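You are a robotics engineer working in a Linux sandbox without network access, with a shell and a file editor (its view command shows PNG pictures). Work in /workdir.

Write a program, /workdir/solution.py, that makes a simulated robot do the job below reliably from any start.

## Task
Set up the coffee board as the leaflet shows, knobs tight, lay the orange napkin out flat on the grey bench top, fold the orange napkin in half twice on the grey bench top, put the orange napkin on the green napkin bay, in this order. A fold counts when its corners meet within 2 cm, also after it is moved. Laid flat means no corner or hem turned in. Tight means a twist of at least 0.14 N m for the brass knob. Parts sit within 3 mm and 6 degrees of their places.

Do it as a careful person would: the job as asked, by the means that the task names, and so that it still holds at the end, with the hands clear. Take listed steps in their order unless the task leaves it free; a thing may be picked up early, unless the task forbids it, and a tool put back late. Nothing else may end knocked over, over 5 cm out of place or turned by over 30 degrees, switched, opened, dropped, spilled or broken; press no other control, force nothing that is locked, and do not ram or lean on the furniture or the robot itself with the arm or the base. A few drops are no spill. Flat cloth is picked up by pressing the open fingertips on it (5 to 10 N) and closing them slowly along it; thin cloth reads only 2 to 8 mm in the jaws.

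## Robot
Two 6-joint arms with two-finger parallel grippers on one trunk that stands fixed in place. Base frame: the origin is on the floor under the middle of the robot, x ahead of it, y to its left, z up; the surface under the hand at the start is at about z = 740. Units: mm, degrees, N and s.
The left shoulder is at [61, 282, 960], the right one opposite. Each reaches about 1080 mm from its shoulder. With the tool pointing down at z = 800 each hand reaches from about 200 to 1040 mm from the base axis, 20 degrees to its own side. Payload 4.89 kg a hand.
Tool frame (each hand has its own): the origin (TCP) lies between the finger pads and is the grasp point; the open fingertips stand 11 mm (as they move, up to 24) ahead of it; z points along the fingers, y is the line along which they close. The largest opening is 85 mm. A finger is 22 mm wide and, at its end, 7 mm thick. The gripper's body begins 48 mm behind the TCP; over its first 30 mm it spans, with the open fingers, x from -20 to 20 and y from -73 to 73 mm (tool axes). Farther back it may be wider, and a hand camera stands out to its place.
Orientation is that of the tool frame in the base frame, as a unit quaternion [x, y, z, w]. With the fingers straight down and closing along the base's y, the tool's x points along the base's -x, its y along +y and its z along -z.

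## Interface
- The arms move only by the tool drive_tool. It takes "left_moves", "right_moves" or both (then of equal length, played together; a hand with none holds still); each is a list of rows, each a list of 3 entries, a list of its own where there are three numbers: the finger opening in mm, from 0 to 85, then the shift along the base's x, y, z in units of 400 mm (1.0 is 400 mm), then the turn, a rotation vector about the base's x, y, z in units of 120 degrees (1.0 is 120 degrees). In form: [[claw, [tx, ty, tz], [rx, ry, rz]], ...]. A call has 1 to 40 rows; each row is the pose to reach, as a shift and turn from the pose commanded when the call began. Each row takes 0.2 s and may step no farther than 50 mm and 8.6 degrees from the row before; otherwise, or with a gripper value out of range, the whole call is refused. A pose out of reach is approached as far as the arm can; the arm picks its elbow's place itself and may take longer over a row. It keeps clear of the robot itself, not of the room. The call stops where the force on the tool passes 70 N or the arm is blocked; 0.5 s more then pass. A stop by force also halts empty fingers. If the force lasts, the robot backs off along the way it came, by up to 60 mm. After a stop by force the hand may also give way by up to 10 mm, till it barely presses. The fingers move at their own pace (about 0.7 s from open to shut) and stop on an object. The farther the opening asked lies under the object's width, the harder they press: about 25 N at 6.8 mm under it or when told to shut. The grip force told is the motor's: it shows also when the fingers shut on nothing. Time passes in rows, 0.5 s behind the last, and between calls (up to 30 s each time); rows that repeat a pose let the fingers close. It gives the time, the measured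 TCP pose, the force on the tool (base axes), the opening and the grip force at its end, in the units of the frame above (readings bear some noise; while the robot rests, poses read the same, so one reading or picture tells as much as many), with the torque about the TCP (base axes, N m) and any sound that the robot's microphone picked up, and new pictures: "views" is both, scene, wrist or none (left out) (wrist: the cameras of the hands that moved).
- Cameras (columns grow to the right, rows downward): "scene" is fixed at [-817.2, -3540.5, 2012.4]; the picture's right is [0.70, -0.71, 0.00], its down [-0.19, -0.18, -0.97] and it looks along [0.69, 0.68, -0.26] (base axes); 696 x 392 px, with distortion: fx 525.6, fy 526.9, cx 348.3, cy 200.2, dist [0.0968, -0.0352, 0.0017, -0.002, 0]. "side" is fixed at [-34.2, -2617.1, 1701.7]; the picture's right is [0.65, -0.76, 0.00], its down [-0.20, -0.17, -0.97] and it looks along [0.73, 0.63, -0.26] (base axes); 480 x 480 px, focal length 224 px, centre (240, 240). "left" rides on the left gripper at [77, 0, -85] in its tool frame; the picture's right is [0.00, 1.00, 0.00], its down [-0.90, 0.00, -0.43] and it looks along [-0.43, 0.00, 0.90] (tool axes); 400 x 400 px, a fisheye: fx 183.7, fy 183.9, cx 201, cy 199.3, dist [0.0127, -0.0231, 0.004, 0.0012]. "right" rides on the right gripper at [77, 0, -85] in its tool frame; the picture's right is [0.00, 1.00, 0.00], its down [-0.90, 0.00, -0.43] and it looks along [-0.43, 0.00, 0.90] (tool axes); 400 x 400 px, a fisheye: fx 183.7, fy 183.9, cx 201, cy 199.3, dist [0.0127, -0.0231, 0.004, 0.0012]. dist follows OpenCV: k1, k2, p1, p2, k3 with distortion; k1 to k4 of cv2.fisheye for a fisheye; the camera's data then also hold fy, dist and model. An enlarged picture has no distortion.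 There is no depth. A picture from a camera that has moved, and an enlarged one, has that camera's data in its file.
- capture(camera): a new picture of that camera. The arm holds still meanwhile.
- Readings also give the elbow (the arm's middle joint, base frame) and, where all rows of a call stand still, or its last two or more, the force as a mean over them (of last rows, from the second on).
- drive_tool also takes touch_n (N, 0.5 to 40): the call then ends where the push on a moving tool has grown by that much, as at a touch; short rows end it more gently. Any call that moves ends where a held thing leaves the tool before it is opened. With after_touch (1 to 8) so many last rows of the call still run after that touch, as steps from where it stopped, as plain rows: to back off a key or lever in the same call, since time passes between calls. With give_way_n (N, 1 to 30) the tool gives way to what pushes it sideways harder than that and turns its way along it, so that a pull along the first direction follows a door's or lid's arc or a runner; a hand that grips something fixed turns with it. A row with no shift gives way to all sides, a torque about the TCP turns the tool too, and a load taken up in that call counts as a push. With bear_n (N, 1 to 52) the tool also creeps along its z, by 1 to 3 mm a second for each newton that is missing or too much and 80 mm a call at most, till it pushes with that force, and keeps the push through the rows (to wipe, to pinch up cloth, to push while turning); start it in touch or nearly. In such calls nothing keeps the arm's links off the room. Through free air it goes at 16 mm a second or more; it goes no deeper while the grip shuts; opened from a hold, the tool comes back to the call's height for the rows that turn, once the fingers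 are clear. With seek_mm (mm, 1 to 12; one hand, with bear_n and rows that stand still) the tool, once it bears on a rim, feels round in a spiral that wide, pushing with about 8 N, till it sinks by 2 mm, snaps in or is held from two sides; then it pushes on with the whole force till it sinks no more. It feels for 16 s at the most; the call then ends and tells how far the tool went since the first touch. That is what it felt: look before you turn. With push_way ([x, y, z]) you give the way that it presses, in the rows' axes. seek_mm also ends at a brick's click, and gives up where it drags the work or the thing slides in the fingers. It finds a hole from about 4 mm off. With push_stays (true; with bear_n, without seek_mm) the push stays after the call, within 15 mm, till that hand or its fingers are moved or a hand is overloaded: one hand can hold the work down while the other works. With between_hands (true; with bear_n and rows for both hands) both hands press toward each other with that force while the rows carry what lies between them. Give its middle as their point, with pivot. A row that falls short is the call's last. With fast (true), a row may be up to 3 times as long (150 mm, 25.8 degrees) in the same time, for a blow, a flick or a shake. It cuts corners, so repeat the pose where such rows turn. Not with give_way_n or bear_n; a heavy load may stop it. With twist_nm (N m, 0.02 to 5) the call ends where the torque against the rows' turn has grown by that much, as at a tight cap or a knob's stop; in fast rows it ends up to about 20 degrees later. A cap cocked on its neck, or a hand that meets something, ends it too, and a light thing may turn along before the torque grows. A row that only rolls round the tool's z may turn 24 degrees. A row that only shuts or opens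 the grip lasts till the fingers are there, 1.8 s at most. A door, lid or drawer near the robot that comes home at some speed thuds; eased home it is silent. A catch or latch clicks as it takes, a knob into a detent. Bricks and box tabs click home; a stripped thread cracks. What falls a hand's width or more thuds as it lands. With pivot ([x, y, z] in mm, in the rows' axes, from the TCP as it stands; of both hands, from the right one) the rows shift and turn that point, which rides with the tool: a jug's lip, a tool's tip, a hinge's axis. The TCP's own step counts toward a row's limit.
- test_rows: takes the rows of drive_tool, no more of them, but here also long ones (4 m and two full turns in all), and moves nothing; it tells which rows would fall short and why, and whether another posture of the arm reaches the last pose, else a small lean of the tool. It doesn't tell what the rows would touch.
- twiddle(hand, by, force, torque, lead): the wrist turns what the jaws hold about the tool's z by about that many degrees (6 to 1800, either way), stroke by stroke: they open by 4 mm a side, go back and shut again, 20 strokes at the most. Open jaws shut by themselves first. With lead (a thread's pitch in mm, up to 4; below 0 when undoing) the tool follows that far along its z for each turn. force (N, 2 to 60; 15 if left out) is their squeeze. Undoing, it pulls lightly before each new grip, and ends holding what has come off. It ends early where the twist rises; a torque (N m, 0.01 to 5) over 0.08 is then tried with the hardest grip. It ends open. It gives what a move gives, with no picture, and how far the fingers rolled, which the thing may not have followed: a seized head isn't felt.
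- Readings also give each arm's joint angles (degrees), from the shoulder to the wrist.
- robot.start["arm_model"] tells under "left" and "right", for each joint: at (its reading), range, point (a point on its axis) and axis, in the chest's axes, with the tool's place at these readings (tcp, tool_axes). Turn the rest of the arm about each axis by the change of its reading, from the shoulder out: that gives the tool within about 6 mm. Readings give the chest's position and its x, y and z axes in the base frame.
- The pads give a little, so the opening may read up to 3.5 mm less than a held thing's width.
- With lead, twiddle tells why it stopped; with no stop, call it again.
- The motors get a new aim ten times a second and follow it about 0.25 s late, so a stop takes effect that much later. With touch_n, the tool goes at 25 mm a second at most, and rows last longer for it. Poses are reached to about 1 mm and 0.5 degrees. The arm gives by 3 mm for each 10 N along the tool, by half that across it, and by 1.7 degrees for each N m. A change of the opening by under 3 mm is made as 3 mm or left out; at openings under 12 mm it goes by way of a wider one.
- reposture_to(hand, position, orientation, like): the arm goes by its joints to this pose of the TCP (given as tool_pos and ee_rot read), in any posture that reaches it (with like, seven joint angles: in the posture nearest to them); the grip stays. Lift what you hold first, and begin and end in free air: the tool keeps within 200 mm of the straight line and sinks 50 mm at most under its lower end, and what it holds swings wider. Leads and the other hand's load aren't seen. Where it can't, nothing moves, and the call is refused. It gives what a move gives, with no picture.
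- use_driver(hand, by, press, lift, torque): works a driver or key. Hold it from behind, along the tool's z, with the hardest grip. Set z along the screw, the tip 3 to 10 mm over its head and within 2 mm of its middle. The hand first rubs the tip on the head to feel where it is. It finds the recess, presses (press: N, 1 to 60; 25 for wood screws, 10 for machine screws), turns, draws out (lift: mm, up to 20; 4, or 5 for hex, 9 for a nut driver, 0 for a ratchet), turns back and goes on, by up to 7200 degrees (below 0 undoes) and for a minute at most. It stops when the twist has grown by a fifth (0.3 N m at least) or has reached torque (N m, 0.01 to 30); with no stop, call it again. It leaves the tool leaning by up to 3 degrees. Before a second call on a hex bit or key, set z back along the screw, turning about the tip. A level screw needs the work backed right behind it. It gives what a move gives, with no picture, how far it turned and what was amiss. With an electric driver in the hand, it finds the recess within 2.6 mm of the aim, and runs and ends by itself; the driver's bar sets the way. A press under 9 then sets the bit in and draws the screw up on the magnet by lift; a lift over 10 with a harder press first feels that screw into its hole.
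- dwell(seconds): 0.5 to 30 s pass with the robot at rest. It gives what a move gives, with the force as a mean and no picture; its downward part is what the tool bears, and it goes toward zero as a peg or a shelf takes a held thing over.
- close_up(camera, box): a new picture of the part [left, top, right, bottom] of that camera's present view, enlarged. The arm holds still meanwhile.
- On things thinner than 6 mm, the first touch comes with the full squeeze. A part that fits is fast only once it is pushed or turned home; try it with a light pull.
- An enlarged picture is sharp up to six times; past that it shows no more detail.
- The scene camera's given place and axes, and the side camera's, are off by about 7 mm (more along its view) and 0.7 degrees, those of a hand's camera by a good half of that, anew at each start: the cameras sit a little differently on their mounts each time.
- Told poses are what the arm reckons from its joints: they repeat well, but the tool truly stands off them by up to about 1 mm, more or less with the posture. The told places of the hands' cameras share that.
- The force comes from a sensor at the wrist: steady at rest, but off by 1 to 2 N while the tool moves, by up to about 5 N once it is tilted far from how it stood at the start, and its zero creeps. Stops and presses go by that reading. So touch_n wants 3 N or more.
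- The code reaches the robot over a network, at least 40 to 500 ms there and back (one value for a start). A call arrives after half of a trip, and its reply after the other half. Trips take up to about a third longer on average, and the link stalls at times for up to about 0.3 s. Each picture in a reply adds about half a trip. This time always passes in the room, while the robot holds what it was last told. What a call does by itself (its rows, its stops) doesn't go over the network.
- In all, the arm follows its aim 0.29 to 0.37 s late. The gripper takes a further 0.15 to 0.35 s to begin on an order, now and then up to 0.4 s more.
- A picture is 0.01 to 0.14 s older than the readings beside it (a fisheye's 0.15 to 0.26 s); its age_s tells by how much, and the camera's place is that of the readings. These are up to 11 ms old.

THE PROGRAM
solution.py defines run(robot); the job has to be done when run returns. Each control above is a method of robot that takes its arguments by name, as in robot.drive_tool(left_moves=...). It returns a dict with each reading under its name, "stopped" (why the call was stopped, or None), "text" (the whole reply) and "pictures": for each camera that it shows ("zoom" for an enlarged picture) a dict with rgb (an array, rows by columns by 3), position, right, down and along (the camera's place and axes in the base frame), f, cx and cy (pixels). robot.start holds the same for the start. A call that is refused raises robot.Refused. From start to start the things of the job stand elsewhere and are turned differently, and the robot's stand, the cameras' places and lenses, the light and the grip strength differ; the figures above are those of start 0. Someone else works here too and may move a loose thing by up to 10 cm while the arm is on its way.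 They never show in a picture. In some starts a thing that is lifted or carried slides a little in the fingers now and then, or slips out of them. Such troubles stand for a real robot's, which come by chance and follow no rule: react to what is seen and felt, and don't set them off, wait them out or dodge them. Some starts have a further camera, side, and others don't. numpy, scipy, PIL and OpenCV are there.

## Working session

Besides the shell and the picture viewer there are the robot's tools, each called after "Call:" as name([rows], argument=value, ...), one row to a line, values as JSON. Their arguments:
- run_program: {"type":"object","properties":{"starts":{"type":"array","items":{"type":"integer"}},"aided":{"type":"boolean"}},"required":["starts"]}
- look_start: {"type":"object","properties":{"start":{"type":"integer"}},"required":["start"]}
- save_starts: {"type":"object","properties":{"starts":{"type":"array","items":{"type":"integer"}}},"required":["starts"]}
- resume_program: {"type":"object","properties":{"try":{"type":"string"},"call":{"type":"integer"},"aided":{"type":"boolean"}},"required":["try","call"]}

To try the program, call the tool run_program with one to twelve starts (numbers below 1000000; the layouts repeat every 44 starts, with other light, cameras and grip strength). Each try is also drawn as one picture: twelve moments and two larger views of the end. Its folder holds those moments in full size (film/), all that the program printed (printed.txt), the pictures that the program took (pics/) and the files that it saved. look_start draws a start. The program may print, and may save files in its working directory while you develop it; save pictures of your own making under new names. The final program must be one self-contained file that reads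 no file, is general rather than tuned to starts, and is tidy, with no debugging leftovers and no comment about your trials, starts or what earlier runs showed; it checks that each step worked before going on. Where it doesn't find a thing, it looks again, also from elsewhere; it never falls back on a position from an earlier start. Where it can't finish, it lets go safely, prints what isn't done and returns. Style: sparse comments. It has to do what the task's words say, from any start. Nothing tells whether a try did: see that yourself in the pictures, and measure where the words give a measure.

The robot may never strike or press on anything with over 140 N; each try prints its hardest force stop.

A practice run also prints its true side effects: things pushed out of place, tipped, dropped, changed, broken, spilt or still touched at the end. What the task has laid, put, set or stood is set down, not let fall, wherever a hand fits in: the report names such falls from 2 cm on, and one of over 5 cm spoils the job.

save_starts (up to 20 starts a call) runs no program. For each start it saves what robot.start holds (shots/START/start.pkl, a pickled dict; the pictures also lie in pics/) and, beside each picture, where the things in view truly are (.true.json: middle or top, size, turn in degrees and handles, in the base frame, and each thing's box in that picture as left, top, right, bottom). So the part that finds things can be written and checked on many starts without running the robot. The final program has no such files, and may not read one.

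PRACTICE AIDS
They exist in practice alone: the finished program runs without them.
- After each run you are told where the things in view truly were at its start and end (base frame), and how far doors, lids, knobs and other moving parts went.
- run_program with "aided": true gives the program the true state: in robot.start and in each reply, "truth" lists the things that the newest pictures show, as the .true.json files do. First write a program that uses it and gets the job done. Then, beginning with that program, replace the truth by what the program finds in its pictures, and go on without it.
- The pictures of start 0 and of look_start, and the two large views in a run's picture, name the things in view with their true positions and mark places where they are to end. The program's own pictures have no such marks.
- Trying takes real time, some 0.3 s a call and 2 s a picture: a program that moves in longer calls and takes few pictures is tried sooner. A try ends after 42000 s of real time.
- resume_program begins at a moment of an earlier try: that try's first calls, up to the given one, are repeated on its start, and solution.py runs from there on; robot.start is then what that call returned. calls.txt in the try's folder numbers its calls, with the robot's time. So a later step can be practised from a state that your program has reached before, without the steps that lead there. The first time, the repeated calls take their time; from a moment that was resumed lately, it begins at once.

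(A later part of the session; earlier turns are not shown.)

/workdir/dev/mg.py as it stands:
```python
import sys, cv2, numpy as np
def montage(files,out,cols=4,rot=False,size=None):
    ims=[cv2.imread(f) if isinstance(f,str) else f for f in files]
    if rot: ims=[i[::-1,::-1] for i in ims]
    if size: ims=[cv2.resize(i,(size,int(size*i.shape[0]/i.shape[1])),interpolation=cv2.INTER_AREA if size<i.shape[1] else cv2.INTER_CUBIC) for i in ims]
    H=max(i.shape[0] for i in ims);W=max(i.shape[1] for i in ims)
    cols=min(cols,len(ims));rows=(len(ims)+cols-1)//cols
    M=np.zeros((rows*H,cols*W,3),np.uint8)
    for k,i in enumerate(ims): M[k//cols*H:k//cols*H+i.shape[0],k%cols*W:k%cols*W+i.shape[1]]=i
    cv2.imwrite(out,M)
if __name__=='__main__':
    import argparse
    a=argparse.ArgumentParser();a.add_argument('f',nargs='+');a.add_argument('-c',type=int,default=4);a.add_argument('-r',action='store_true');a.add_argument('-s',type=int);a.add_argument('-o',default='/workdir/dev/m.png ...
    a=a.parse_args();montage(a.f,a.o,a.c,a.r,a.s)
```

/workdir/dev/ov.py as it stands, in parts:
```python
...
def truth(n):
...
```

```bash
cd /workdir; python3 dev/mg.py -c 4 -s 340 runs/010_start{42,14,31,6,21}/s0*.png; cut -c1-130 runs/010_start6/trace.txt | head -9
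```

```text
1 t=1.4 rt=0 drive_tool {} left [600.1, 414.5, 949.5] w=85.3 F=[0.1, -0.5, -0.2]  []
2 t=6.5 rt=5 drive_tool {} right [685.8, 9.3, 765.5] w=36.0 F=[-0.6, -0.5, 0.7]  []
3 t=10.2 rt=15 drive_tool {'bear_n': 7} right [685.8, 9.2, 764.3] w=2.0 F=[-1.0, -0.5, 7.7]  []
4 t=11.5 rt=20 drive_tool {} right [685.5, 9.0, 791.8] w=2.0 F=[-0.1, -0.8, 0.1]  []
5 t=13.4 rt=28 drive_tool {} right [685.6, 9.0, 999.8] w=2.0 F=[-0.7, 0.5, -0.2]  []
6 t=18.9 rt=54 drive_tool {} right [594.7, -315.4, 795.2] w=2.0 F=[-0.7, 0.0, 0.8]  []
7 t=22.7 rt=71 drive_tool {} left [645.6, -53.9, 1009.7] w=85.3 F=[-0.3, 0.4, 0.1]  []
8 t=22.7 rt=73 close_up {'camera': 'left', 'box': [75, 25, 280, 230]}  
9 t=27.0 rt=91 drive_tool {} left [599.8, 414.9, 949.6] w=85.3 F=[-0.2, -0.1, 0.2]  []
```

View /workdir/dev/m.png

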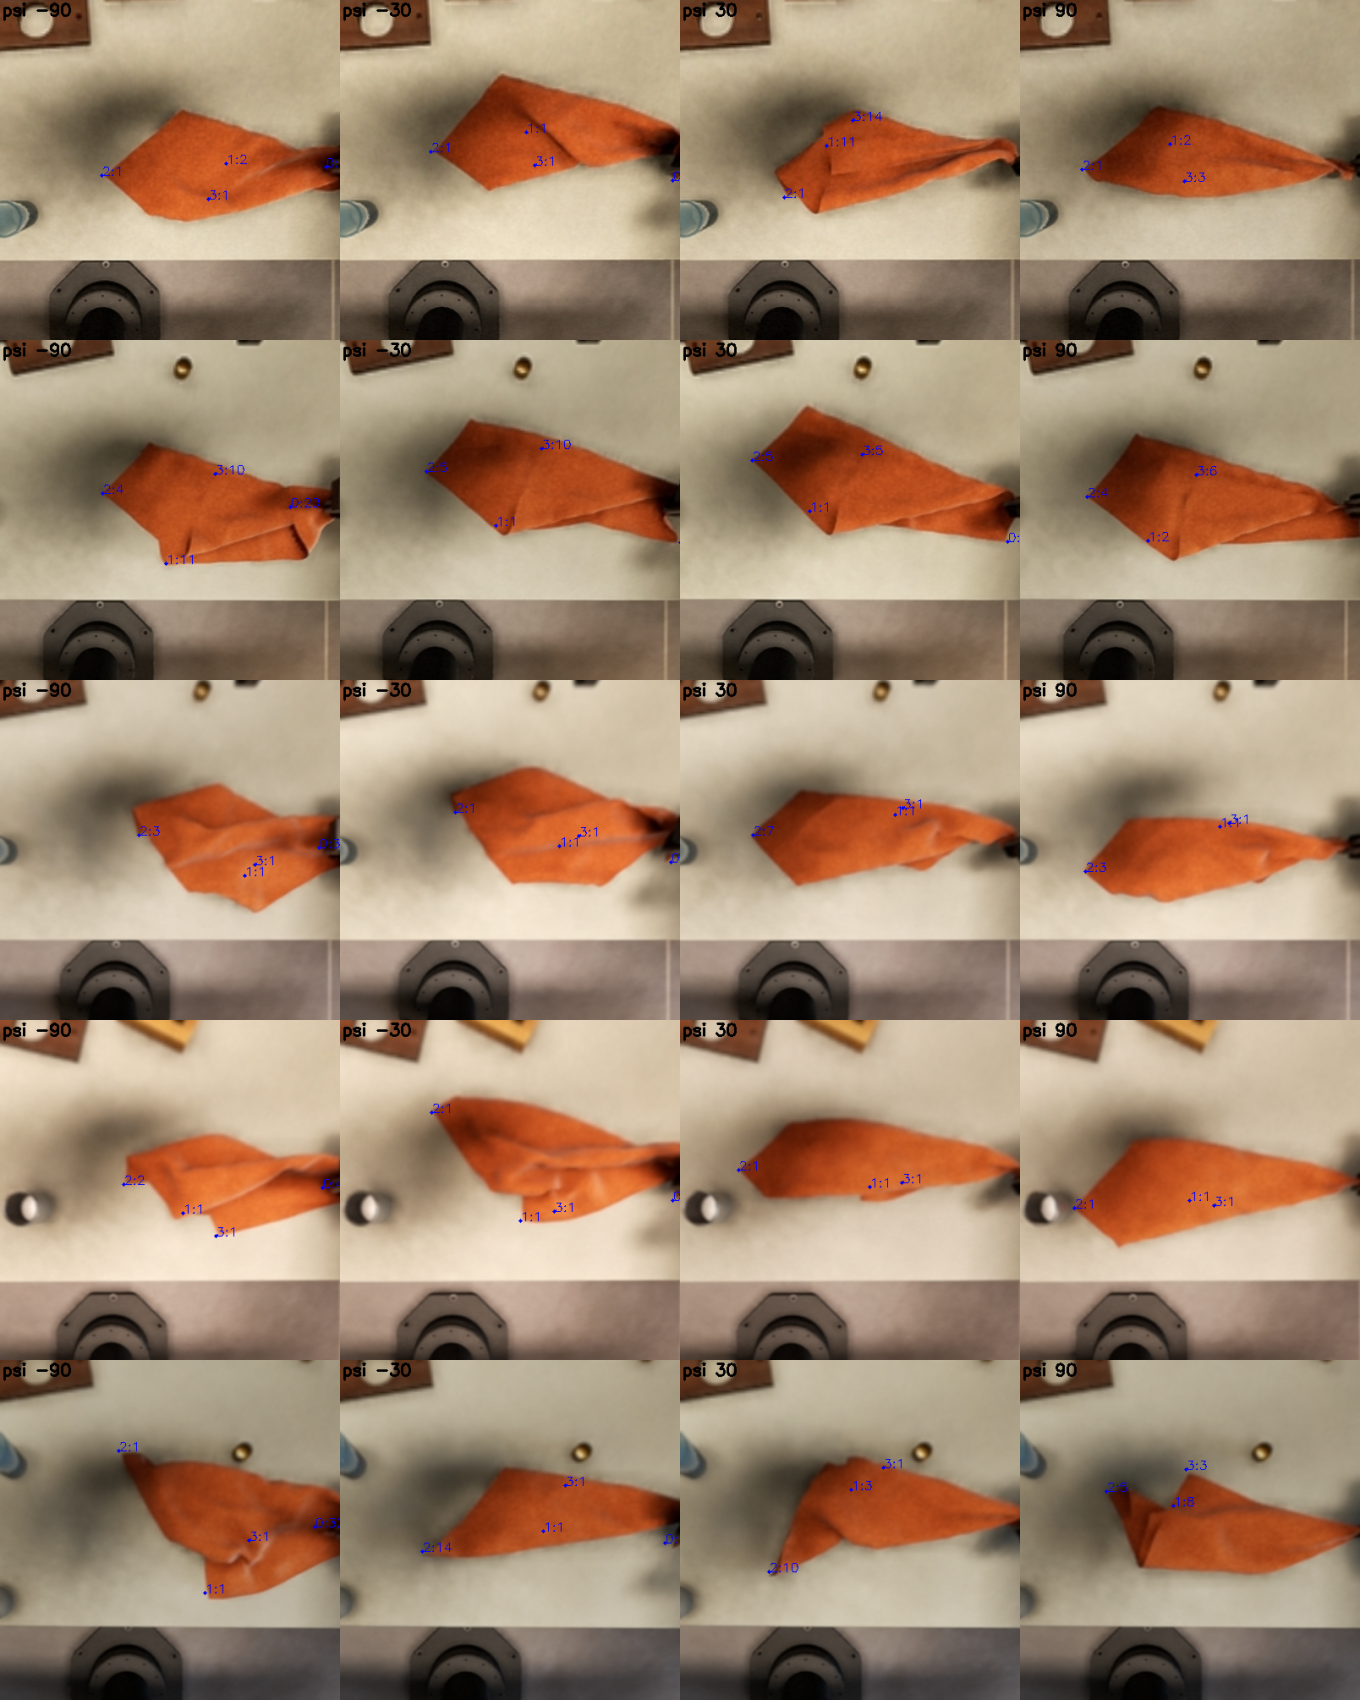

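```bash
cd /workdir && ls && cat src/a_core.py
```

```text
dev
pics
runs
shots
solution.py
src
start0
"""Sets up the coffee board, then flattens, folds and stows the napkin, by wrist cameras and touch."""
import itertools

import cv2
import numpy as np
from scipy import ndimage, optimize
from scipy.spatial.transform import Rotation as Rot

UP = np.array([0.0, 0.0, 1.0])
DOWN = Rot.from_quat([0, 1, 0, 0])
LENS = np.array([77.0, 0.0, -85.0])


class Trouble(Exception):
    """A step did not work."""


# ---------------------------------------------------------------- geometry

def norm(v):
    return np.linalg.norm(v, axis=-1)


def unit(v):
    v = np.asarray(v, float)
    return v / (norm(v)[..., None] + 1e-12)


def wrap(angle, period=360.0):
    return (angle + period / 2) % period - period / 2


def heading(v):
    return np.degrees(np.arctan2(v[1], v[0]))


def way(angle):
    a = np.radians(angle)
    return np.stack([np.cos(a), np.sin(a), np.zeros_like(a)], -1)


def at(p, z):
    return np.array([p[0], p[1], z], float)


def spin(angle):
    return Rot.from_euler("z", angle, degrees=True)


def frame(yaw, tilt=0.0, roll=0.0):
    """Tool orientation: the camera faces yaw, and the fingers lean that way by tilt."""
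    return spin(yaw) * Rot.from_euler("y", -tilt, degrees=True) * DOWN * spin(roll)


# ---------------------------------------------------------------- arms

class Hand:
    def __init__(self, bot, name):
        self.bot, self.name = bot, name
        self.side = 1 if name == "left" else -1
        model = bot.now["arm_model"][name]
        point, axis = np.array(model["point"]), np.array(model["axis"])
        self.base = point[0] + np.array(bot.now["chest position"])
        flat = point - np.outer(point @ axis[1], axis[1])
        self.span = norm(flat[3] - flat[1]) + norm(flat[4] - flat[3])
        self.offset = abs((point[6] - point[0]) @ axis[1])
        self.link = abs((point[6] - point[5]) @ axis[5])
        self.length = abs((np.array(model["tcp"]) - point[5]) @ axis[6])
        self.turn = np.array([heading(self.rot.apply([-1, 0, 0])), 0.0, 0.0])
        self.claw = 85.0
        self.mount = np.zeros(6)

    @property
    def pos(self):
        return np.array(self.bot.now[self.name + "_tool_pos"], float)

    @property
    def rot(self):
        return Rot.from_quat(self.bot.now[self.name + "_ee_rot"])

    @property
    def width(self):
        return self.bot.now[self.name + "_gripper_width"]

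    @property
    def force(self):
        return np.array(self.bot.now[self.name + "_contact_force"], float)

    @property
    def other(self):
        return self.bot.right if self.side > 0 else self.bot.left

    def posture(self, pos, rot):
        """Reach to spare (mm), last joint's angle, wrist's side bend and the first wrist joint's place."""
        x, _, z = rot.as_matrix().T
        wrist = pos - self.length * z - self.base
        swing = heading(wrist) + self.side * np.degrees(np.arcsin(min(1.0, self.offset / norm(wrist[:2]))))
        ahead, across = way(swing), way(swing + 90)
        link = unit(np.cross(z, across))
        joint = wrist - self.link * link
        stretch = np.hypot(joint @ ahead, joint[2])
        roll = np.degrees(np.arctan2(np.cross(-link, x) @ z, -link @ x))
        bend = np.degrees(np.arcsin(z @ across))
        return min(self.span - stretch, stretch - 230), roll, bend, self.base + joint - (joint @ across) * across

    def reaches(self, pos, turn, spare=6.0):
        slack, roll, bend, _ = self.posture(np.asarray(pos, float), frame(*turn))
        return slack > spare and abs(roll) < 170 and abs(bend) < 62

    def unwound(self, start, turn0, pos, turn):
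        """The yaw to turn to, counted the way round that the last joint allows."""
        best = None
        for extra in (0, 360, -360):
            goal = np.array([turn0[0] + wrap(turn[0] - turn0[0]) + extra, turn[1], turn[2]])
            rolls = [self.posture(start + (pos - start) * s, frame(*(turn0 + (goal - turn0) * s)))[1]
                     for s in np.linspace(0, 1, 9)]
            worst = np.abs(np.degrees(np.unwrap(np.radians(rolls)))).max()
            if best is None or worst < best[0] - 1:
                best = (worst, goal)
        return best[1]

    def plan(self, stops, step=48.0, rows=None):
        """Rows through the stops; a stop is (position, turn or None, opening or None)."""
        pos, turn, out = self.pos, self.turn.copy(), []
        lag = (self.rot * frame(*turn).inv()).as_rotvec()
        for k, stop in enumerate(stops):
            goal, aim, claw = (list(stop) + [None, None])[:3]
            goal = pos if goal is None else np.asarray(goal, float)
            aim = turn if aim is None else self.unwound(pos, turn, goal, (list(aim) + [0.0, 0.0])[:3])
            self.claw = self.claw if claw is None else float(np.clip(claw, 0, 85))
            change = np.abs(aim - turn)
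            upright = max(abs(aim[1]), abs(turn[1])) < 1e-6 and norm(goal - pos) < 1e-6 and not lag.any()
            angle = np.hypot(change[0] + change[2], change[1]) + np.degrees(norm(lag))
            n = int(max(1, np.ceil(norm(goal - pos) / step), np.ceil(angle / (22 if upright else 8.3))))
            n = rows[k] if rows else n
            for s in np.arange(1, n + 1) / n:
                out.append((self.claw, pos + (goal - pos) * s,
                            Rot.from_rotvec(lag * (1 - s)) * frame(*(turn + (aim - turn) * s))))
            pos, turn, lag = goal, aim, np.zeros(3)
        self.turn = turn
        return out

    def go(self, *stops, step=48.0, **options):
        return self.bot.drive({self: self.plan(stops, step)}, **options)

    def shift(self, by, rows=1, claw=None, **options):
        """A straight move counted from the commanded pose, for use in contact."""
        self.claw = self.claw if claw is None else float(np.clip(claw, 0, 85))
        moves = [[self.claw, list(np.asarray(by, float) * k / rows / 400), [0, 0, 0]] for k in range(1, rows + 1)]
        return self.bot.call("drive_tool", **{self.name + "_moves": moves}, **options)

    def settle(self, pos, turn=None, within=0.3):
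        self.go((pos, turn))
        for _ in range(3):
            if norm(self.pos - pos) < within:
                break
            self.go((pos, turn))

    def grip(self, claw):
        self.shift([0, 0, 0], 2, claw)
        return self.width


class Bot:
    def __init__(self, robot):
        self.robot, self.now = robot, dict(robot.start)
        self.left, self.right = Hand(self, "left"), Hand(self, "right")
        self.hands = (self.left, self.right)

    def call(self, name, **arguments):
        try:
            reply = getattr(self.robot, name)(**arguments)
        except self.robot.Refused as refusal:
            raise Trouble(f"the robot refused {name}: {refusal}") from refusal
        self.now.update(reply)
        trace(self, name, arguments, reply)  #dev
        return reply

    def drive(self, plans, **options):
        """Plays planned rows of one or both hands, in as few calls as the limits allow."""
        base = {hand: (hand.pos, hand.rot) for hand in plans}
        total, first = max(len(rows) for rows in plans.values()), 0
        while True:
            moves, last = {hand: [] for hand in plans}, first
            while last < total and last - first < 40:
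                rows = {hand: rows[min(last, len(rows) - 1)] for hand, rows in plans.items()}
                turns = {hand: (row[2] * base[hand][1].inv()).as_rotvec(degrees=True) for hand, row in rows.items()}
                if max(norm(t) for t in turns.values()) > 168:
                    break
                for hand, row in rows.items():
                    moves[hand].append([row[0], list((row[1] - base[hand][0]) / 400), list(turns[hand] / 120)])
                last += 1
            reply = self.call("drive_tool", **{hand.name + "_moves": rows for hand, rows in moves.items()}, **options)
            if last >= total or reply["stopped"]:
                return reply
            base = {hand: rows[min(last, len(rows)) - 1][1:] for hand, rows in plans.items()}
            first = last

    def together(self, left, right, step=48.0, **options):
        """Both hands pass their stops at the same moments."""
        counts = []
        for k in range(1, len(left) + 1):
            lengths = []
            for hand, stops in zip(self.hands, (left, right)):
                kept = hand.turn, hand.claw
                before = len(hand.plan(stops[:k - 1], step))
                hand.turn, hand.claw = kept
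                lengths.append(len(hand.plan(stops[:k], step)) - before)
                hand.turn, hand.claw = kept
            counts.append(max(lengths))
        return self.drive({self.left: self.left.plan(left, rows=counts),
                           self.right: self.right.plan(right, rows=counts)}, **options)
```

```bash
cd /workdir && cat src/b_view.py && cat dev/mk.sh dev/devhead.py dev/cl.py dev/c4.py dev/mg.py dev/cam.py dev/ov.py
```

```text
# ---------------------------------------------------------------- pictures

class View:
    """A hand camera's picture, with the camera's place corrected by the measured mount error."""

    def __init__(self, picture, hand):
        self.data, self.hand = picture, hand
        self.rgb = np.asarray(picture["rgb"], np.float32)
        self.told = np.column_stack([picture[k] for k in ("right", "down", "along")])
        self.focal = np.array([picture["f"], picture.get("fy", picture["f"])])
        self.middle = np.array([picture["cx"], picture["cy"]]) - 0.5
        self.lens = picture["dist"] if picture.get("model") == "fisheye" else None
        self.tool = (hand.pos, hand.rot, hand.width)
        self.mounted(hand.mount)

    def mounted(self, mount):
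        self.eye = np.asarray(self.data["position"], float) + self.told @ mount[:3]
        self.axes = self.told @ Rot.from_rotvec(mount[3:], degrees=True).as_matrix()

    def bulge(self, angle):
        return 1 + sum(k * angle ** (2 * i + 2) for i, k in enumerate(self.lens))

    def project(self, points):
        local = (np.asarray(points, float) - self.eye) @ self.axes
        if self.lens is None:
            flat = local[..., :2] / np.maximum(local[..., 2:], 1e-3)
        else:
            radius = norm(local[..., :2]) + 1e-9
            angle = np.minimum(np.arctan2(radius, local[..., 2]), 1.5)
            flat = local[..., :2] * (angle * self.bulge(angle) / radius)[..., None]
        return flat * self.focal + self.middle

    def rays(self, pixels):
        flat = (np.asarray(pixels, float) - self.middle) / self.focal
        depth = np.ones(flat.shape[:-1])
        if self.lens is not None:
            radius = angle = norm(flat) + 1e-9
            for _ in range(6):
                angle = radius / self.bulge(angle)
            flat, depth = flat * (np.sin(angle) / radius)[..., None], np.cos(angle)
        return unit(np.concatenate([flat, depth[..., None]], -1) @ self.axes.T)

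    def lift(self, pixels, z):
        rays = self.rays(pixels)
        return self.eye + rays * ((z - self.eye[2]) / np.minimum(rays[..., 2], -1e-3))[..., None]

    def sample(self, pixels, image=None):
        grid = np.asarray(pixels, np.float32)
        flat = grid.reshape(grid.shape[0], -1, 2)
        image = self.rgb if image is None else image
        out = cv2.remap(image, flat[..., 0], flat[..., 1], cv2.INTER_LINEAR, borderMode=cv2.BORDER_REPLICATE)
        return out.reshape(grid.shape[:-1] + image.shape[2:])

    def inside(self, pixels, margin=2):
        size = np.array(self.rgb.shape[1::-1])
        ok = ((pixels >= margin) & (pixels <= size - 1 - margin)).all(-1)
        return ok if self.lens is None else ok & (norm(pixels - self.middle) < 0.48 * size[0])


class Grid:
    """A level raster over the bench: rows run along x, columns along y."""

    def __init__(self, low, high, pitch):
        self.low, self.pitch = np.array(low[:2], float), pitch
        self.shape = tuple(np.ceil((np.array(high[:2]) - self.low) / pitch).astype(int) + 1)

    @classmethod
    def around(cls, centre, reach, pitch):
        return cls(np.array(centre[:2]) - reach, np.array(centre[:2]) + reach, pitch)

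    def points(self, z):
        cells = np.stack(np.meshgrid(*map(np.arange, self.shape), indexing="ij"), -1)
        return self.place(cells, z)

    def place(self, cells, z):
        xy = self.low + np.asarray(cells, float) * self.pitch
        return np.concatenate([xy, np.full(xy.shape[:-1] + (1,), z)], -1)

    def cells(self, points):
        return (np.asarray(points, float)[..., :2] - self.low) / self.pitch

    def read(self, image, points, order=1):
        return ndimage.map_coordinates(image, np.moveaxis(self.cells(points), -1, 0), order=order, mode="nearest")


def picture(hand):
    return View(hand.bot.call("capture", camera=hand.name)["pictures"][hand.name], hand)


def close_up(hand, points):
    """An enlarged picture that takes in the given points."""
    start = hand.bot.robot.start
    first = start["pictures"][hand.name]
    carry = hand.rot * Rot.from_quat(start[hand.name + "_ee_rot"]).inv()
    data = dict(first, position=hand.pos + carry.apply(first["position"] - np.array(start[hand.name + "_tool_pos"])),
                **{k: carry.apply(first[k]) for k in ("right", "down", "along")})
    wide = View(data, hand)
    pixels = wide.project(np.reshape(points, (-1, 3)))
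    centre, half = (pixels.min(0) + pixels.max(0)) / 2, max(np.ptp(pixels, axis=0).max() / 2 + 2, 16)
    box = np.clip(np.r_[centre - half, centre + half], 0, wide.rgb.shape[0]).round().astype(int)
    if min(box[2:] - box[:2]) < 12:
        raise Trouble("the place to look at is out of the camera's view")
    return View(hand.bot.call("close_up", camera=hand.name, box=box.tolist())["pictures"]["zoom"], hand)


def ring(centre, radius, count=12):
    return np.asarray(centre, float) + radius * way(np.arange(count) * 360.0 / count)


#!/bin/bash
# usage: mk.sh experiment.py  -> solution.py = src + dev helpers + experiment
cd /workdir; cat src/*.py dev/devhead.py "$@" > solution.py; python3 -c "import ast;ast.parse(open('/workdir/solution.py').read())"; date
# ---- dev only
import time as _time, pickle as _pickle
_T0=[None]
def log(*a):
    with open('log.txt','a') as f:
        with np.printoptions(precision=2,suppress=True,linewidth=200): print(*[round(x,2) if isinstance(x,float) else x for x in a],file=f)
_N=[0]
def trace(bot,name,args,reply):
    _N[0]+=1
    if _T0[0] is None: _T0[0]=_time.time()
    hs=[h for h in bot.hands if h.name+'_moves' in args or args.get('hand')==h.name or args.get('camera')==h.name]
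    o={k:v for k,v in args.items() if not k.endswith('_moves')}
    extra=[l for l in reply['text'].split('\n') if not l.startswith(('time','left_','right_','chest','left joints','right joints'))]
    with open('trace.txt','a') as f:
        print(_N[0],f"t={bot.now['time']} rt={_time.time()-_T0[0]:.0f}",name,o,*[f"{h.name} {h.pos.tolist()} w={h.width} F={h.force.tolist()}" for h in hs if name!='close_up'],'STOP:'+str(reply['stopped']) if reply.get('stopped') else '',extra if name!='close_up' else '',file=f)
def true(bot,name):
    t=bot.now.get('truth'); 
    if t is None: return []
    t=t['things'] if isinstance(t,dict) else t
    return [x for x in t if x['name']==name]
# ---- end dev
def nap(b,tag=''):
    t=true(b,'orange napkin')[0]; C=np.array(t['own_corners'])
    if tag: log(tag,'t',b.now['time'],C.astype(int).tolist(),'open',t['lies_open'],'top',t['top_z'],{k:v for k,v in t.items() if k not in('name','centre','corners','top_z','own_corners','lies_open','box')} or '')
    return C
SH=[0]
def shot(b,h,c,tag,reach=190,z=1000):
    o=h.other
    b.together(*[[(at(k.pos,max(k.pos[2],850)),),((at(c,z)+[50,0,0]) if k is h else [600,c[1]+o.side*260,900],(0,0))] for k in b.hands])
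    v=close_up(h,ring(at(c,740),reach)); g=Grid.around(c,200,1.0)
    im=v.sample(v.project(g.points(741)))[::-1,::-1,::-1].astype(np.uint8).copy()
    if not true(b,'orange napkin'): picture(h)
    C=nap(b,tag)
    for i,p in enumerate(C):
        q=400-g.cells(v.lift(v.project(p),741))[::-1]; q=tuple(int(x) for x in q); cv2.circle(im,q,2,(255,0,0),-1); cv2.putText(im,f'{i}:{int(p[2]-740)}',q,0,.5,(255,0,0))
    cv2.putText(im,tag,(2,18),0,.65,(0,0,0),2); SH[0]+=1; cv2.imwrite(f's{SH[0]:02d}.png',im); return C
def pinch(b,jobs,op=36,f=7):
    st={h:[(at(h.pos,max(h.pos[2],830)),None,op),(at(p,830),(y,0)),(at(p,766),)] for h,(p,y) in jobs.items()}
    if len(st)==2: b.together(st[b.left],st[b.right])
    else: b.drive({h:h.plan(s) for h,s in st.items()})
    ws=[op,op,op]+list(np.arange(op-7,0,-7.0))+[0,0]
    b.call('drive_tool',**{h.name+'_moves':[[float(w),[0,0,0],[0,0,0]] for w in ws] for h in jobs},bear_n=f)
    for h in jobs: h.claw=0
    w0=[h.width for h in jobs]
    b.drive({h:h.plan([(h.pos+[0,0,30],)],step=15) for h in jobs})
    log('  pinch',w0,[h.width for h in jobs])
    return all(h.width>0.7 for h in jobs)
def release(b,hs,op=30,mode='hover'):
    if mode=='press':
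        ws=[0,0,0]+list(np.arange(8,op+1,7.0))+[op]
        b.call('drive_tool',**{h.name+'_moves':[[float(w),[0,0,0],[0,0,0]] for w in ws] for h in hs},bear_n=4)
        for h in hs: h.claw=op
    b.drive({h:h.plan([(None,None,op),(None,),(h.pos+[0,0,30],),(h.pos+[0,0,78],)]) for h in hs})
def lay(b,X,yc,W,yaws,zend=770):
    def both(pts,step=40,**k):
        r=b.together([([x,yc+W,z],(yaws[0],0)) for x,z in pts],[([x,yc-W,z],(yaws[1],0)) for x,z in pts],step=step,**k)
        if r['stopped']: log('  STOP',r['stopped'][:70])
        return not r['stopped']
    return both([(X-25,1040)]) and both([(X-25,980),(X+20,950),(X+200,800),(X+235,zend+8),(X+275,zend)],step=35,views='wrist')
def prefix(b):
    L,R=b.hands
    X=true(b,'grey bench top')[0]['top'][0]-355; yc=true(b,'coffee board')[0]['centre'][1]-195-190
    C=nap(b,'init'); b.drive({L:L.plan([([600,yc+300,900],)])})
    for k in range(3):
        d=unit(at(C[2]-C[1],0)); p=C[1]+d*(18+5*k)
        if pinch(b,{R:(p,wrap(heading(d),180))},op=30):
            if not R.go((at(p,800)+[-10,-170,0],),step=40,views='wrist')['stopped']: break
        picture(R); C=nap(b,'retry')
    for k in range(3):
        C=nap(b); d=unit(at(C[3]-C[0],0)); p=C[0]+d*(25+5*k)
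        if pinch(b,{L:(p,wrap(heading(d),180))},op=36): break
        picture(L)
    lay(b,X,yc,112,(45,-45)); release(b,[L,R])
    c=np.array([X+150,yc,740]); return X,yc,c,shot(b,R,c,'prefix')
def ends(C):
    o=np.argsort(-C[:,0]); far=C[o[:2]]; near=C[o[2:]]; return far[np.argsort(-far[:,1])],near[np.argsort(-near[:,1])]
def kshot(b,h,c,tag):
    v=close_up(h,ring(at(c,740),215)); g=Grid.around(c,230,1.15)
    im=v.sample(v.project(g.points(741)))[::-1,::-1,::-1].astype(np.uint8).copy()
    if not true(b,'orange napkin'): picture(h)
    C=nap(b,tag)
    for i,p in enumerate(C):
        q=400-g.cells(v.lift(v.project(p),741))[::-1]; q=tuple(int(x) for x in q); cv2.circle(im,q,2,(255,0,0),-1); cv2.putText(im,f'{i}:{int(p[2]-740)}',q,0,.5,(255,0,0))
    cv2.putText(im,tag,(2,18),0,.65,(0,0,0),2); SH[0]+=1; cv2.imwrite(f's{SH[0]:02d}.png',im); return C
def run(robot):
    b=Bot(robot); L,R=b.hands
    X=true(b,'grey bench top')[0]['top'][0]-355; y0=true(b,'coffee board')[0]['centre'][1]-260
    C=nap(b,'init'); park=[600,y0+300,950]; L.go((park,))
    for k in range(3):
        d=unit(at(C[3]-C[0],0))+unit(at(C[2]-C[0],0)); d=unit(d); p=C[0]+d*(22+5*k)
        if pinch(b,{R:(p,wrap(heading(d)+60,180)-60)},op=36): break
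        picture(R); C=nap(b,'retry')
    flip=abs(wrap(R.turn[0]-heading(d)))>90; log('flip',flip,R.turn)
    xk=X+120
    R.go((at(R.pos,1000),))
    for psi in (-90,-30,30,90):
        r=R.go(([xk,y0-150,1050],),([xk,y0,1150],(psi,0)),([xk,y0-10,1120],),([xk,y0-330,830],),([xk,y0-430,795],))
        if r['stopped']: log(r['stopped']); return
        c=np.array([xk,y0-230,740]); L.go((at(c,1010)+[50,60,0],(0,0)))
        kshot(b,L,c,f'psi {wrap(psi+180*flip):.0f}')
        L.go((park,))
import sys, cv2, numpy as np
def montage(files,out,cols=4,rot=False,size=None):
    ims=[cv2.imread(f) if isinstance(f,str) else f for f in files]
    if rot: ims=[i[::-1,::-1] for i in ims]
    if size: ims=[cv2.resize(i,(size,int(size*i.shape[0]/i.shape[1])),interpolation=cv2.INTER_AREA if size<i.shape[1] else cv2.INTER_CUBIC) for i in ims]
    H=max(i.shape[0] for i in ims);W=max(i.shape[1] for i in ims)
    cols=min(cols,len(ims));rows=(len(ims)+cols-1)//cols
    M=np.zeros((rows*H,cols*W,3),np.uint8)
    for k,i in enumerate(ims): M[k//cols*H:k//cols*H+i.shape[0],k%cols*W:k%cols*W+i.shape[1]]=i
    cv2.imwrite(out,M)
if __name__=='__main__':
    import argparse
    a=argparse.ArgumentParser();a.add_argument('f',nargs='+');a.add_argument('-c',type=int,default=4);a.add_argument('-r',action='store_true');a.add_argument('-s',type=int);a.add_argument('-o',default='/workdir/dev/m.png')
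    a=a.parse_args();montage(a.f,a.o,a.c,a.r,a.s)
import json, numpy as np, cv2
def load(f):
    c=json.load(open(f.replace('.png','.json')))
    for k in ('position','right','down','along','dist'):
        if k in c: c[k]=np.array(c[k],float)
    c['rgb']=cv2.imread(f)[:,:,::-1].copy(); return c
def proj(c,P):
    d=np.asarray(P,float)-c['position']; x=d@c['right']; y=d@c['down']; z=d@c['along']
    if c.get('model')=='fisheye':
        r=np.hypot(x,y)+1e-9; t=np.arctan2(r,z); k=c['dist']; td=t*(1+k[0]*t**2+k[1]*t**4+k[2]*t**6+k[3]*t**8)
        return np.stack([c['cx']+c['f']*td*x/r,c['cy']+c['fy']*td*y/r],-1)
    return np.stack([c['cx']+c['f']*x/z,c['cy']+c['f']*y/z],-1)
def ray(c,uv):
    uv=np.asarray(uv,float)
    if c.get('model')=='fisheye':
        x=(uv[...,0]-c['cx'])/c['f']; y=(uv[...,1]-c['cy'])/c['fy']; td=np.hypot(x,y)+1e-9; t=td.copy(); k=c['dist']
        for _ in range(8): t=td/(1+k[0]*t**2+k[1]*t**4+k[2]*t**6+k[3]*t**8)
        x,y,z=np.sin(t)*x/td,np.sin(t)*y/td,np.cos(t)
    else:
        x=(uv[...,0]-c['cx'])/c['f']; y=(uv[...,1]-c['cy'])/c['f']; z=np.ones_like(x)
    d=x[...,None]*c['right']+y[...,None]*c['down']+z[...,None]*c['along']
    return d/np.linalg.norm(d,axis=-1,keepdims=True)
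def onz(c,uv,z):
    d=ray(c,uv); return c['position']+d*((z-c['position'][2])/d[...,2])[...,None]
import pickle, json, numpy as np, cv2, glob
def truth(n):
    out=[];seen=set()
    for c in ['left','right','scene','side']:
        try: t=json.load(open(f'/workdir/shots/{n}/pics/000_{c}.true.json'))['things']
        except Exception: continue
        for x in t:
            k=(x['name'],tuple(x.get('centre',x.get('top'))))
            if k not in seen: seen.add(k); out.append(x)
    return out
if __name__=='__main__':
  for n in range(46):
    s=pickle.load(open(f'shots/{n}/start.pkl','rb'))
    T=truth(n)
    print('==',n,s['left_tool_pos'],s['right_tool_pos'],s['left_ee_rot'],s['right_ee_rot'])
    if n<8 or n>43:
      for x in T: print('   ',{k:v for k,v in x.items() if k!='box'})
```

```bash
cd /workdir && python3 dev/mg.py start0/pics/000_left.png start0/pics/000_right.png -c 2 -s 700 && ls runs runs/001* runs/001*/pics | head -80; python3 -c "
import sys; sys.path.insert(0,'dev')
from ov import truth
for x in truth(0): print({k:v for k,v in x.items() if k!='box'})"
```

```text
runs:
004_start0
005_start0
005_start1
005_start2
005_start7
006_start0
007_start10
008_start19
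008_start2
008_start33
008_start43
009_start130
009_start174
009_start218
009_start262
009_start306
009_start350
009_start42
009_start86
010_start14
010_start21
010_start31
010_start42
010_start6
{'name': 'coffee board', 'centre': [759.0, 265.0, 753.0], 'size': [390.0, 200.0, 27.0], 'yaw': -93.0, 'tilt': 0, 'foot_top_z': [740.0, 767.0]}
{'name': 'stand bridge', 'centre': [826.0, -71.0, 745.0], 'size': [140.0, 68.0, 10.0], 'yaw': -98.0, 'tilt': 0, 'foot_top_z': [740.0, 750.0]}
{'name': 'coffee dripper', 'centre': [536.0, 181.0, 771.0], 'size': [73.0, 73.0, 62.0], 'yaw': 98.0, 'tilt': 0, 'foot_top_z': [740.0, 802.0]}
{'name': 'stand post', 'centre': [753.0, -211.0, 811.0], 'size': [14.0, 14.0, 130.0], 'yaw': -98.0, 'tilt': 0, 'foot_top_z': [746.0, 876.0]}
{'name': 'stand post', 'centre': [744.0, -266.0, 811.0], 'size': [14.0, 14.0, 130.0], 'yaw': -98.0, 'tilt': 0, 'foot_top_z': [746.0, 876.0]}
{'name': 'mesh filter', 'centre': [588.0, 301.0, 762.0], 'size': [76.0, 76.0, 45.0], 'yaw': -90.0, 'tilt': 0, 'foot_top_z': [740.0, 785.0]}
{'name': 'enamel mug', 'centre': [656.0, 616.0, 770.0], 'size': [58.0, 79.0, 60.0], 'yaw': 142.0, 'tilt': 0, 'foot_top_z': [740.0, 800.0]}
{'name': 'sugar pot', 'centre': [586.0, 404.0, 760.0], 'size': [46.0, 46.0, 40.0], 'yaw': -62.0, 'tilt': 0, 'foot_top_z': [740.0, 780.0]}
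{'name': 'milk pot', 'centre': [557.0, 95.0, 767.0], 'size': [42.0, 42.0, 55.0], 'yaw': 105.0, 'tilt': 0, 'foot_top_z': [740.0, 795.0]}
{'name': 'small water glass', 'centre': [548.0, 21.0, 771.0], 'size': [42.0, 42.0, 62.0], 'yaw': 79.0, 'tilt': 0, 'foot_top_z': [740.0, 802.0]}
{'name': 'sugar pot lid', 'centre': [559.0, 484.0, 752.0], 'size': [48.0, 48.0, 24.0], 'yaw': -28.0, 'tilt': 0, 'foot_top_z': [740.0, 764.0]}
{'name': 'brass knob', 'centre': [649.0, -250.0, 748.0], 'size': [22.0, 22.0, 17.0], 'yaw': -103.0, 'tilt': 0, 'foot_top_z': [740.0, 757.0]}
{'name': 'brass knob', 'centre': [765.0, -371.0, 748.0], 'size': [22.0, 22.0, 17.0], 'yaw': -37.0, 'tilt': 0, 'foot_top_z': [740.0, 757.0]}
{'name': 'orange napkin', 'centre': [670.0, -99.0, 757.0], 'corners': [[547.0, -65.0, 741.0], [615.0, -229.0, 751.0], [760.0, -74.0, 752.0], [773.0, -19.0, 746.0]], 'top_z': 793.0, 'own_corners': [[773.0, -19.0, 746.0], [762.0, -67.0, 742.0], [583.0, -179.0, 741.0], [547.0, -65.0, 741.0]], 'lies_open': 0.35}
{'name': 'grey bench top', 'top': [830.0, 50.0, 740.0], 'size': [1290.0, 710.0], 'yaw': -90.0}
{'name': 'green napkin bay', 'top': [764.0, 363.0, 748.0], 'size': [178.0, 180.0], 'yaw': -93.0}ls: cannot access 'runs/001*': No such file or directory
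ls: cannot access 'runs/001*/pics': No such file or directory
```

View /workdir/dev/m.png

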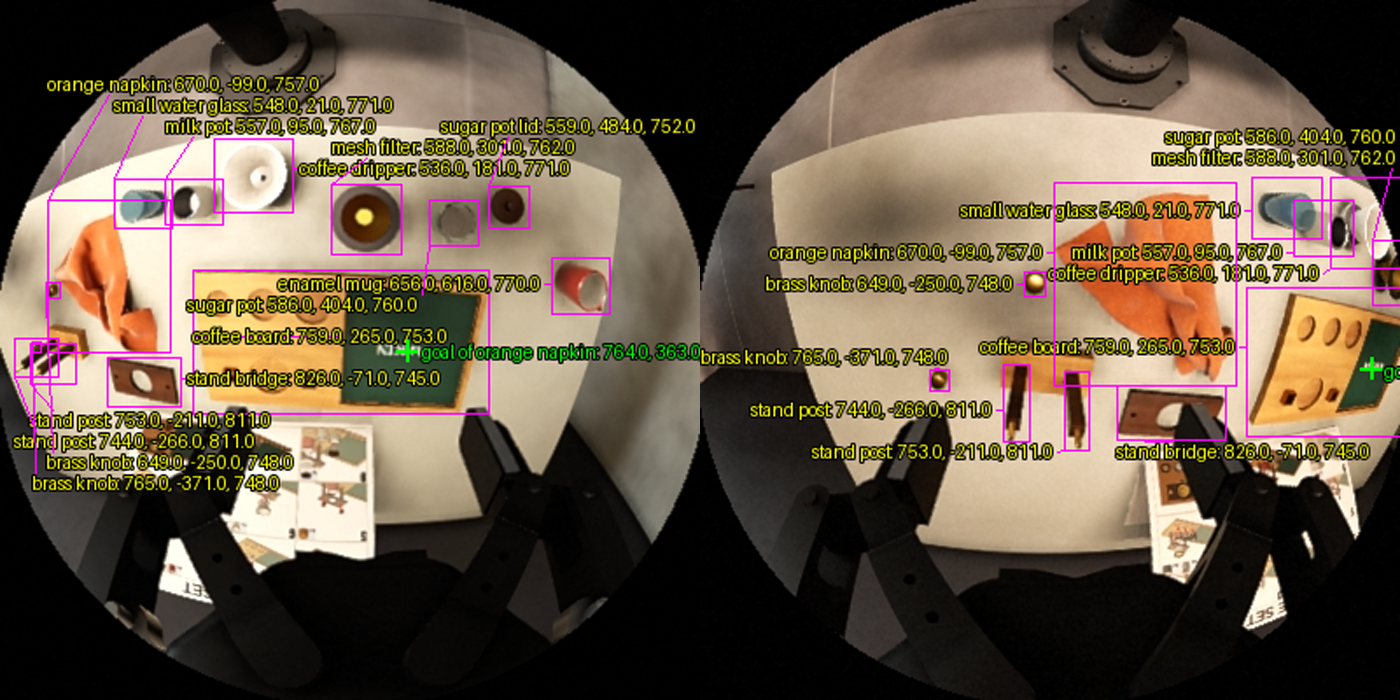

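```bash
cd /workdir && ls runs/004_start0 runs/004_start0/pics; cat dev/leaf.py; ls dev; cat runs/004_start0/calls.txt | head -60
```

```text
runs/004_start0:
calls.txt
film
film.png
pics
printed.txt
solution.py

runs/004_start0/pics:
000_left.json
000_left.png
000_right.json
000_right.png
000_scene.json
000_scene.png
000_side.json
000_side.png
001_left.json
001_left.png
002_zoom.json
002_zoom.png
003_zoom.json
003_zoom.png
004_zoom.json
004_zoom.png
005_zoom.json
005_zoom.png
006_zoom.json
006_zoom.png
007_zoom.json
007_zoom.png
008_zoom.json
008_zoom.png
import sys; sys.path.insert(0,'/workdir/dev')
from cam import *
import glob
d=sys.argv[1]
cs=[load(f) for f in sorted(glob.glob(d+'/pics/*zoom.png'))[:12]]
c0=cs[0]
W,H=1500,1100
al=np.array([np.cos(np.radians(27)),0,-np.sin(np.radians(27))]); rt=np.array([0,-1.,0]); dn=np.cross(al,rt)
u,v=np.meshgrid(np.arange(W)-W/2,np.arange(H)-H/2)
P=c0['position']+(al*1000+u[...,None]*rt+v[...,None]*dn)
out=np.zeros((H,W,3),np.uint8)
for c in cs:
    m=proj(c,P).astype(np.float32); ok=(m>1).all(-1)&(m<398).all(-1)
    out[ok]=cv2.remap(c['rgb'],m[...,0],m[...,1],cv2.INTER_CUBIC)[ok]
cv2.imwrite('/workdir/dev/m.png',out[:,:,::-1])
c1.py
c2.py
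c3.py
c4.py
cam.py
cl.py
devhead.py
lay.py
leaf.py
m.png
m0.png
m2.png
m4.png
m8.png
mg.py
mk.sh
mont.py
naps.py
ov.py
x0.py
x1.py
xb.py
1 1.8 s drive_tool
2 1.9 s close_up
3 2.0 s close_up
4 2.2 s close_up
5 2.3 s close_up
6 2.4 s close_up
7 2.6 s close_up
8 2.7 s close_up
```

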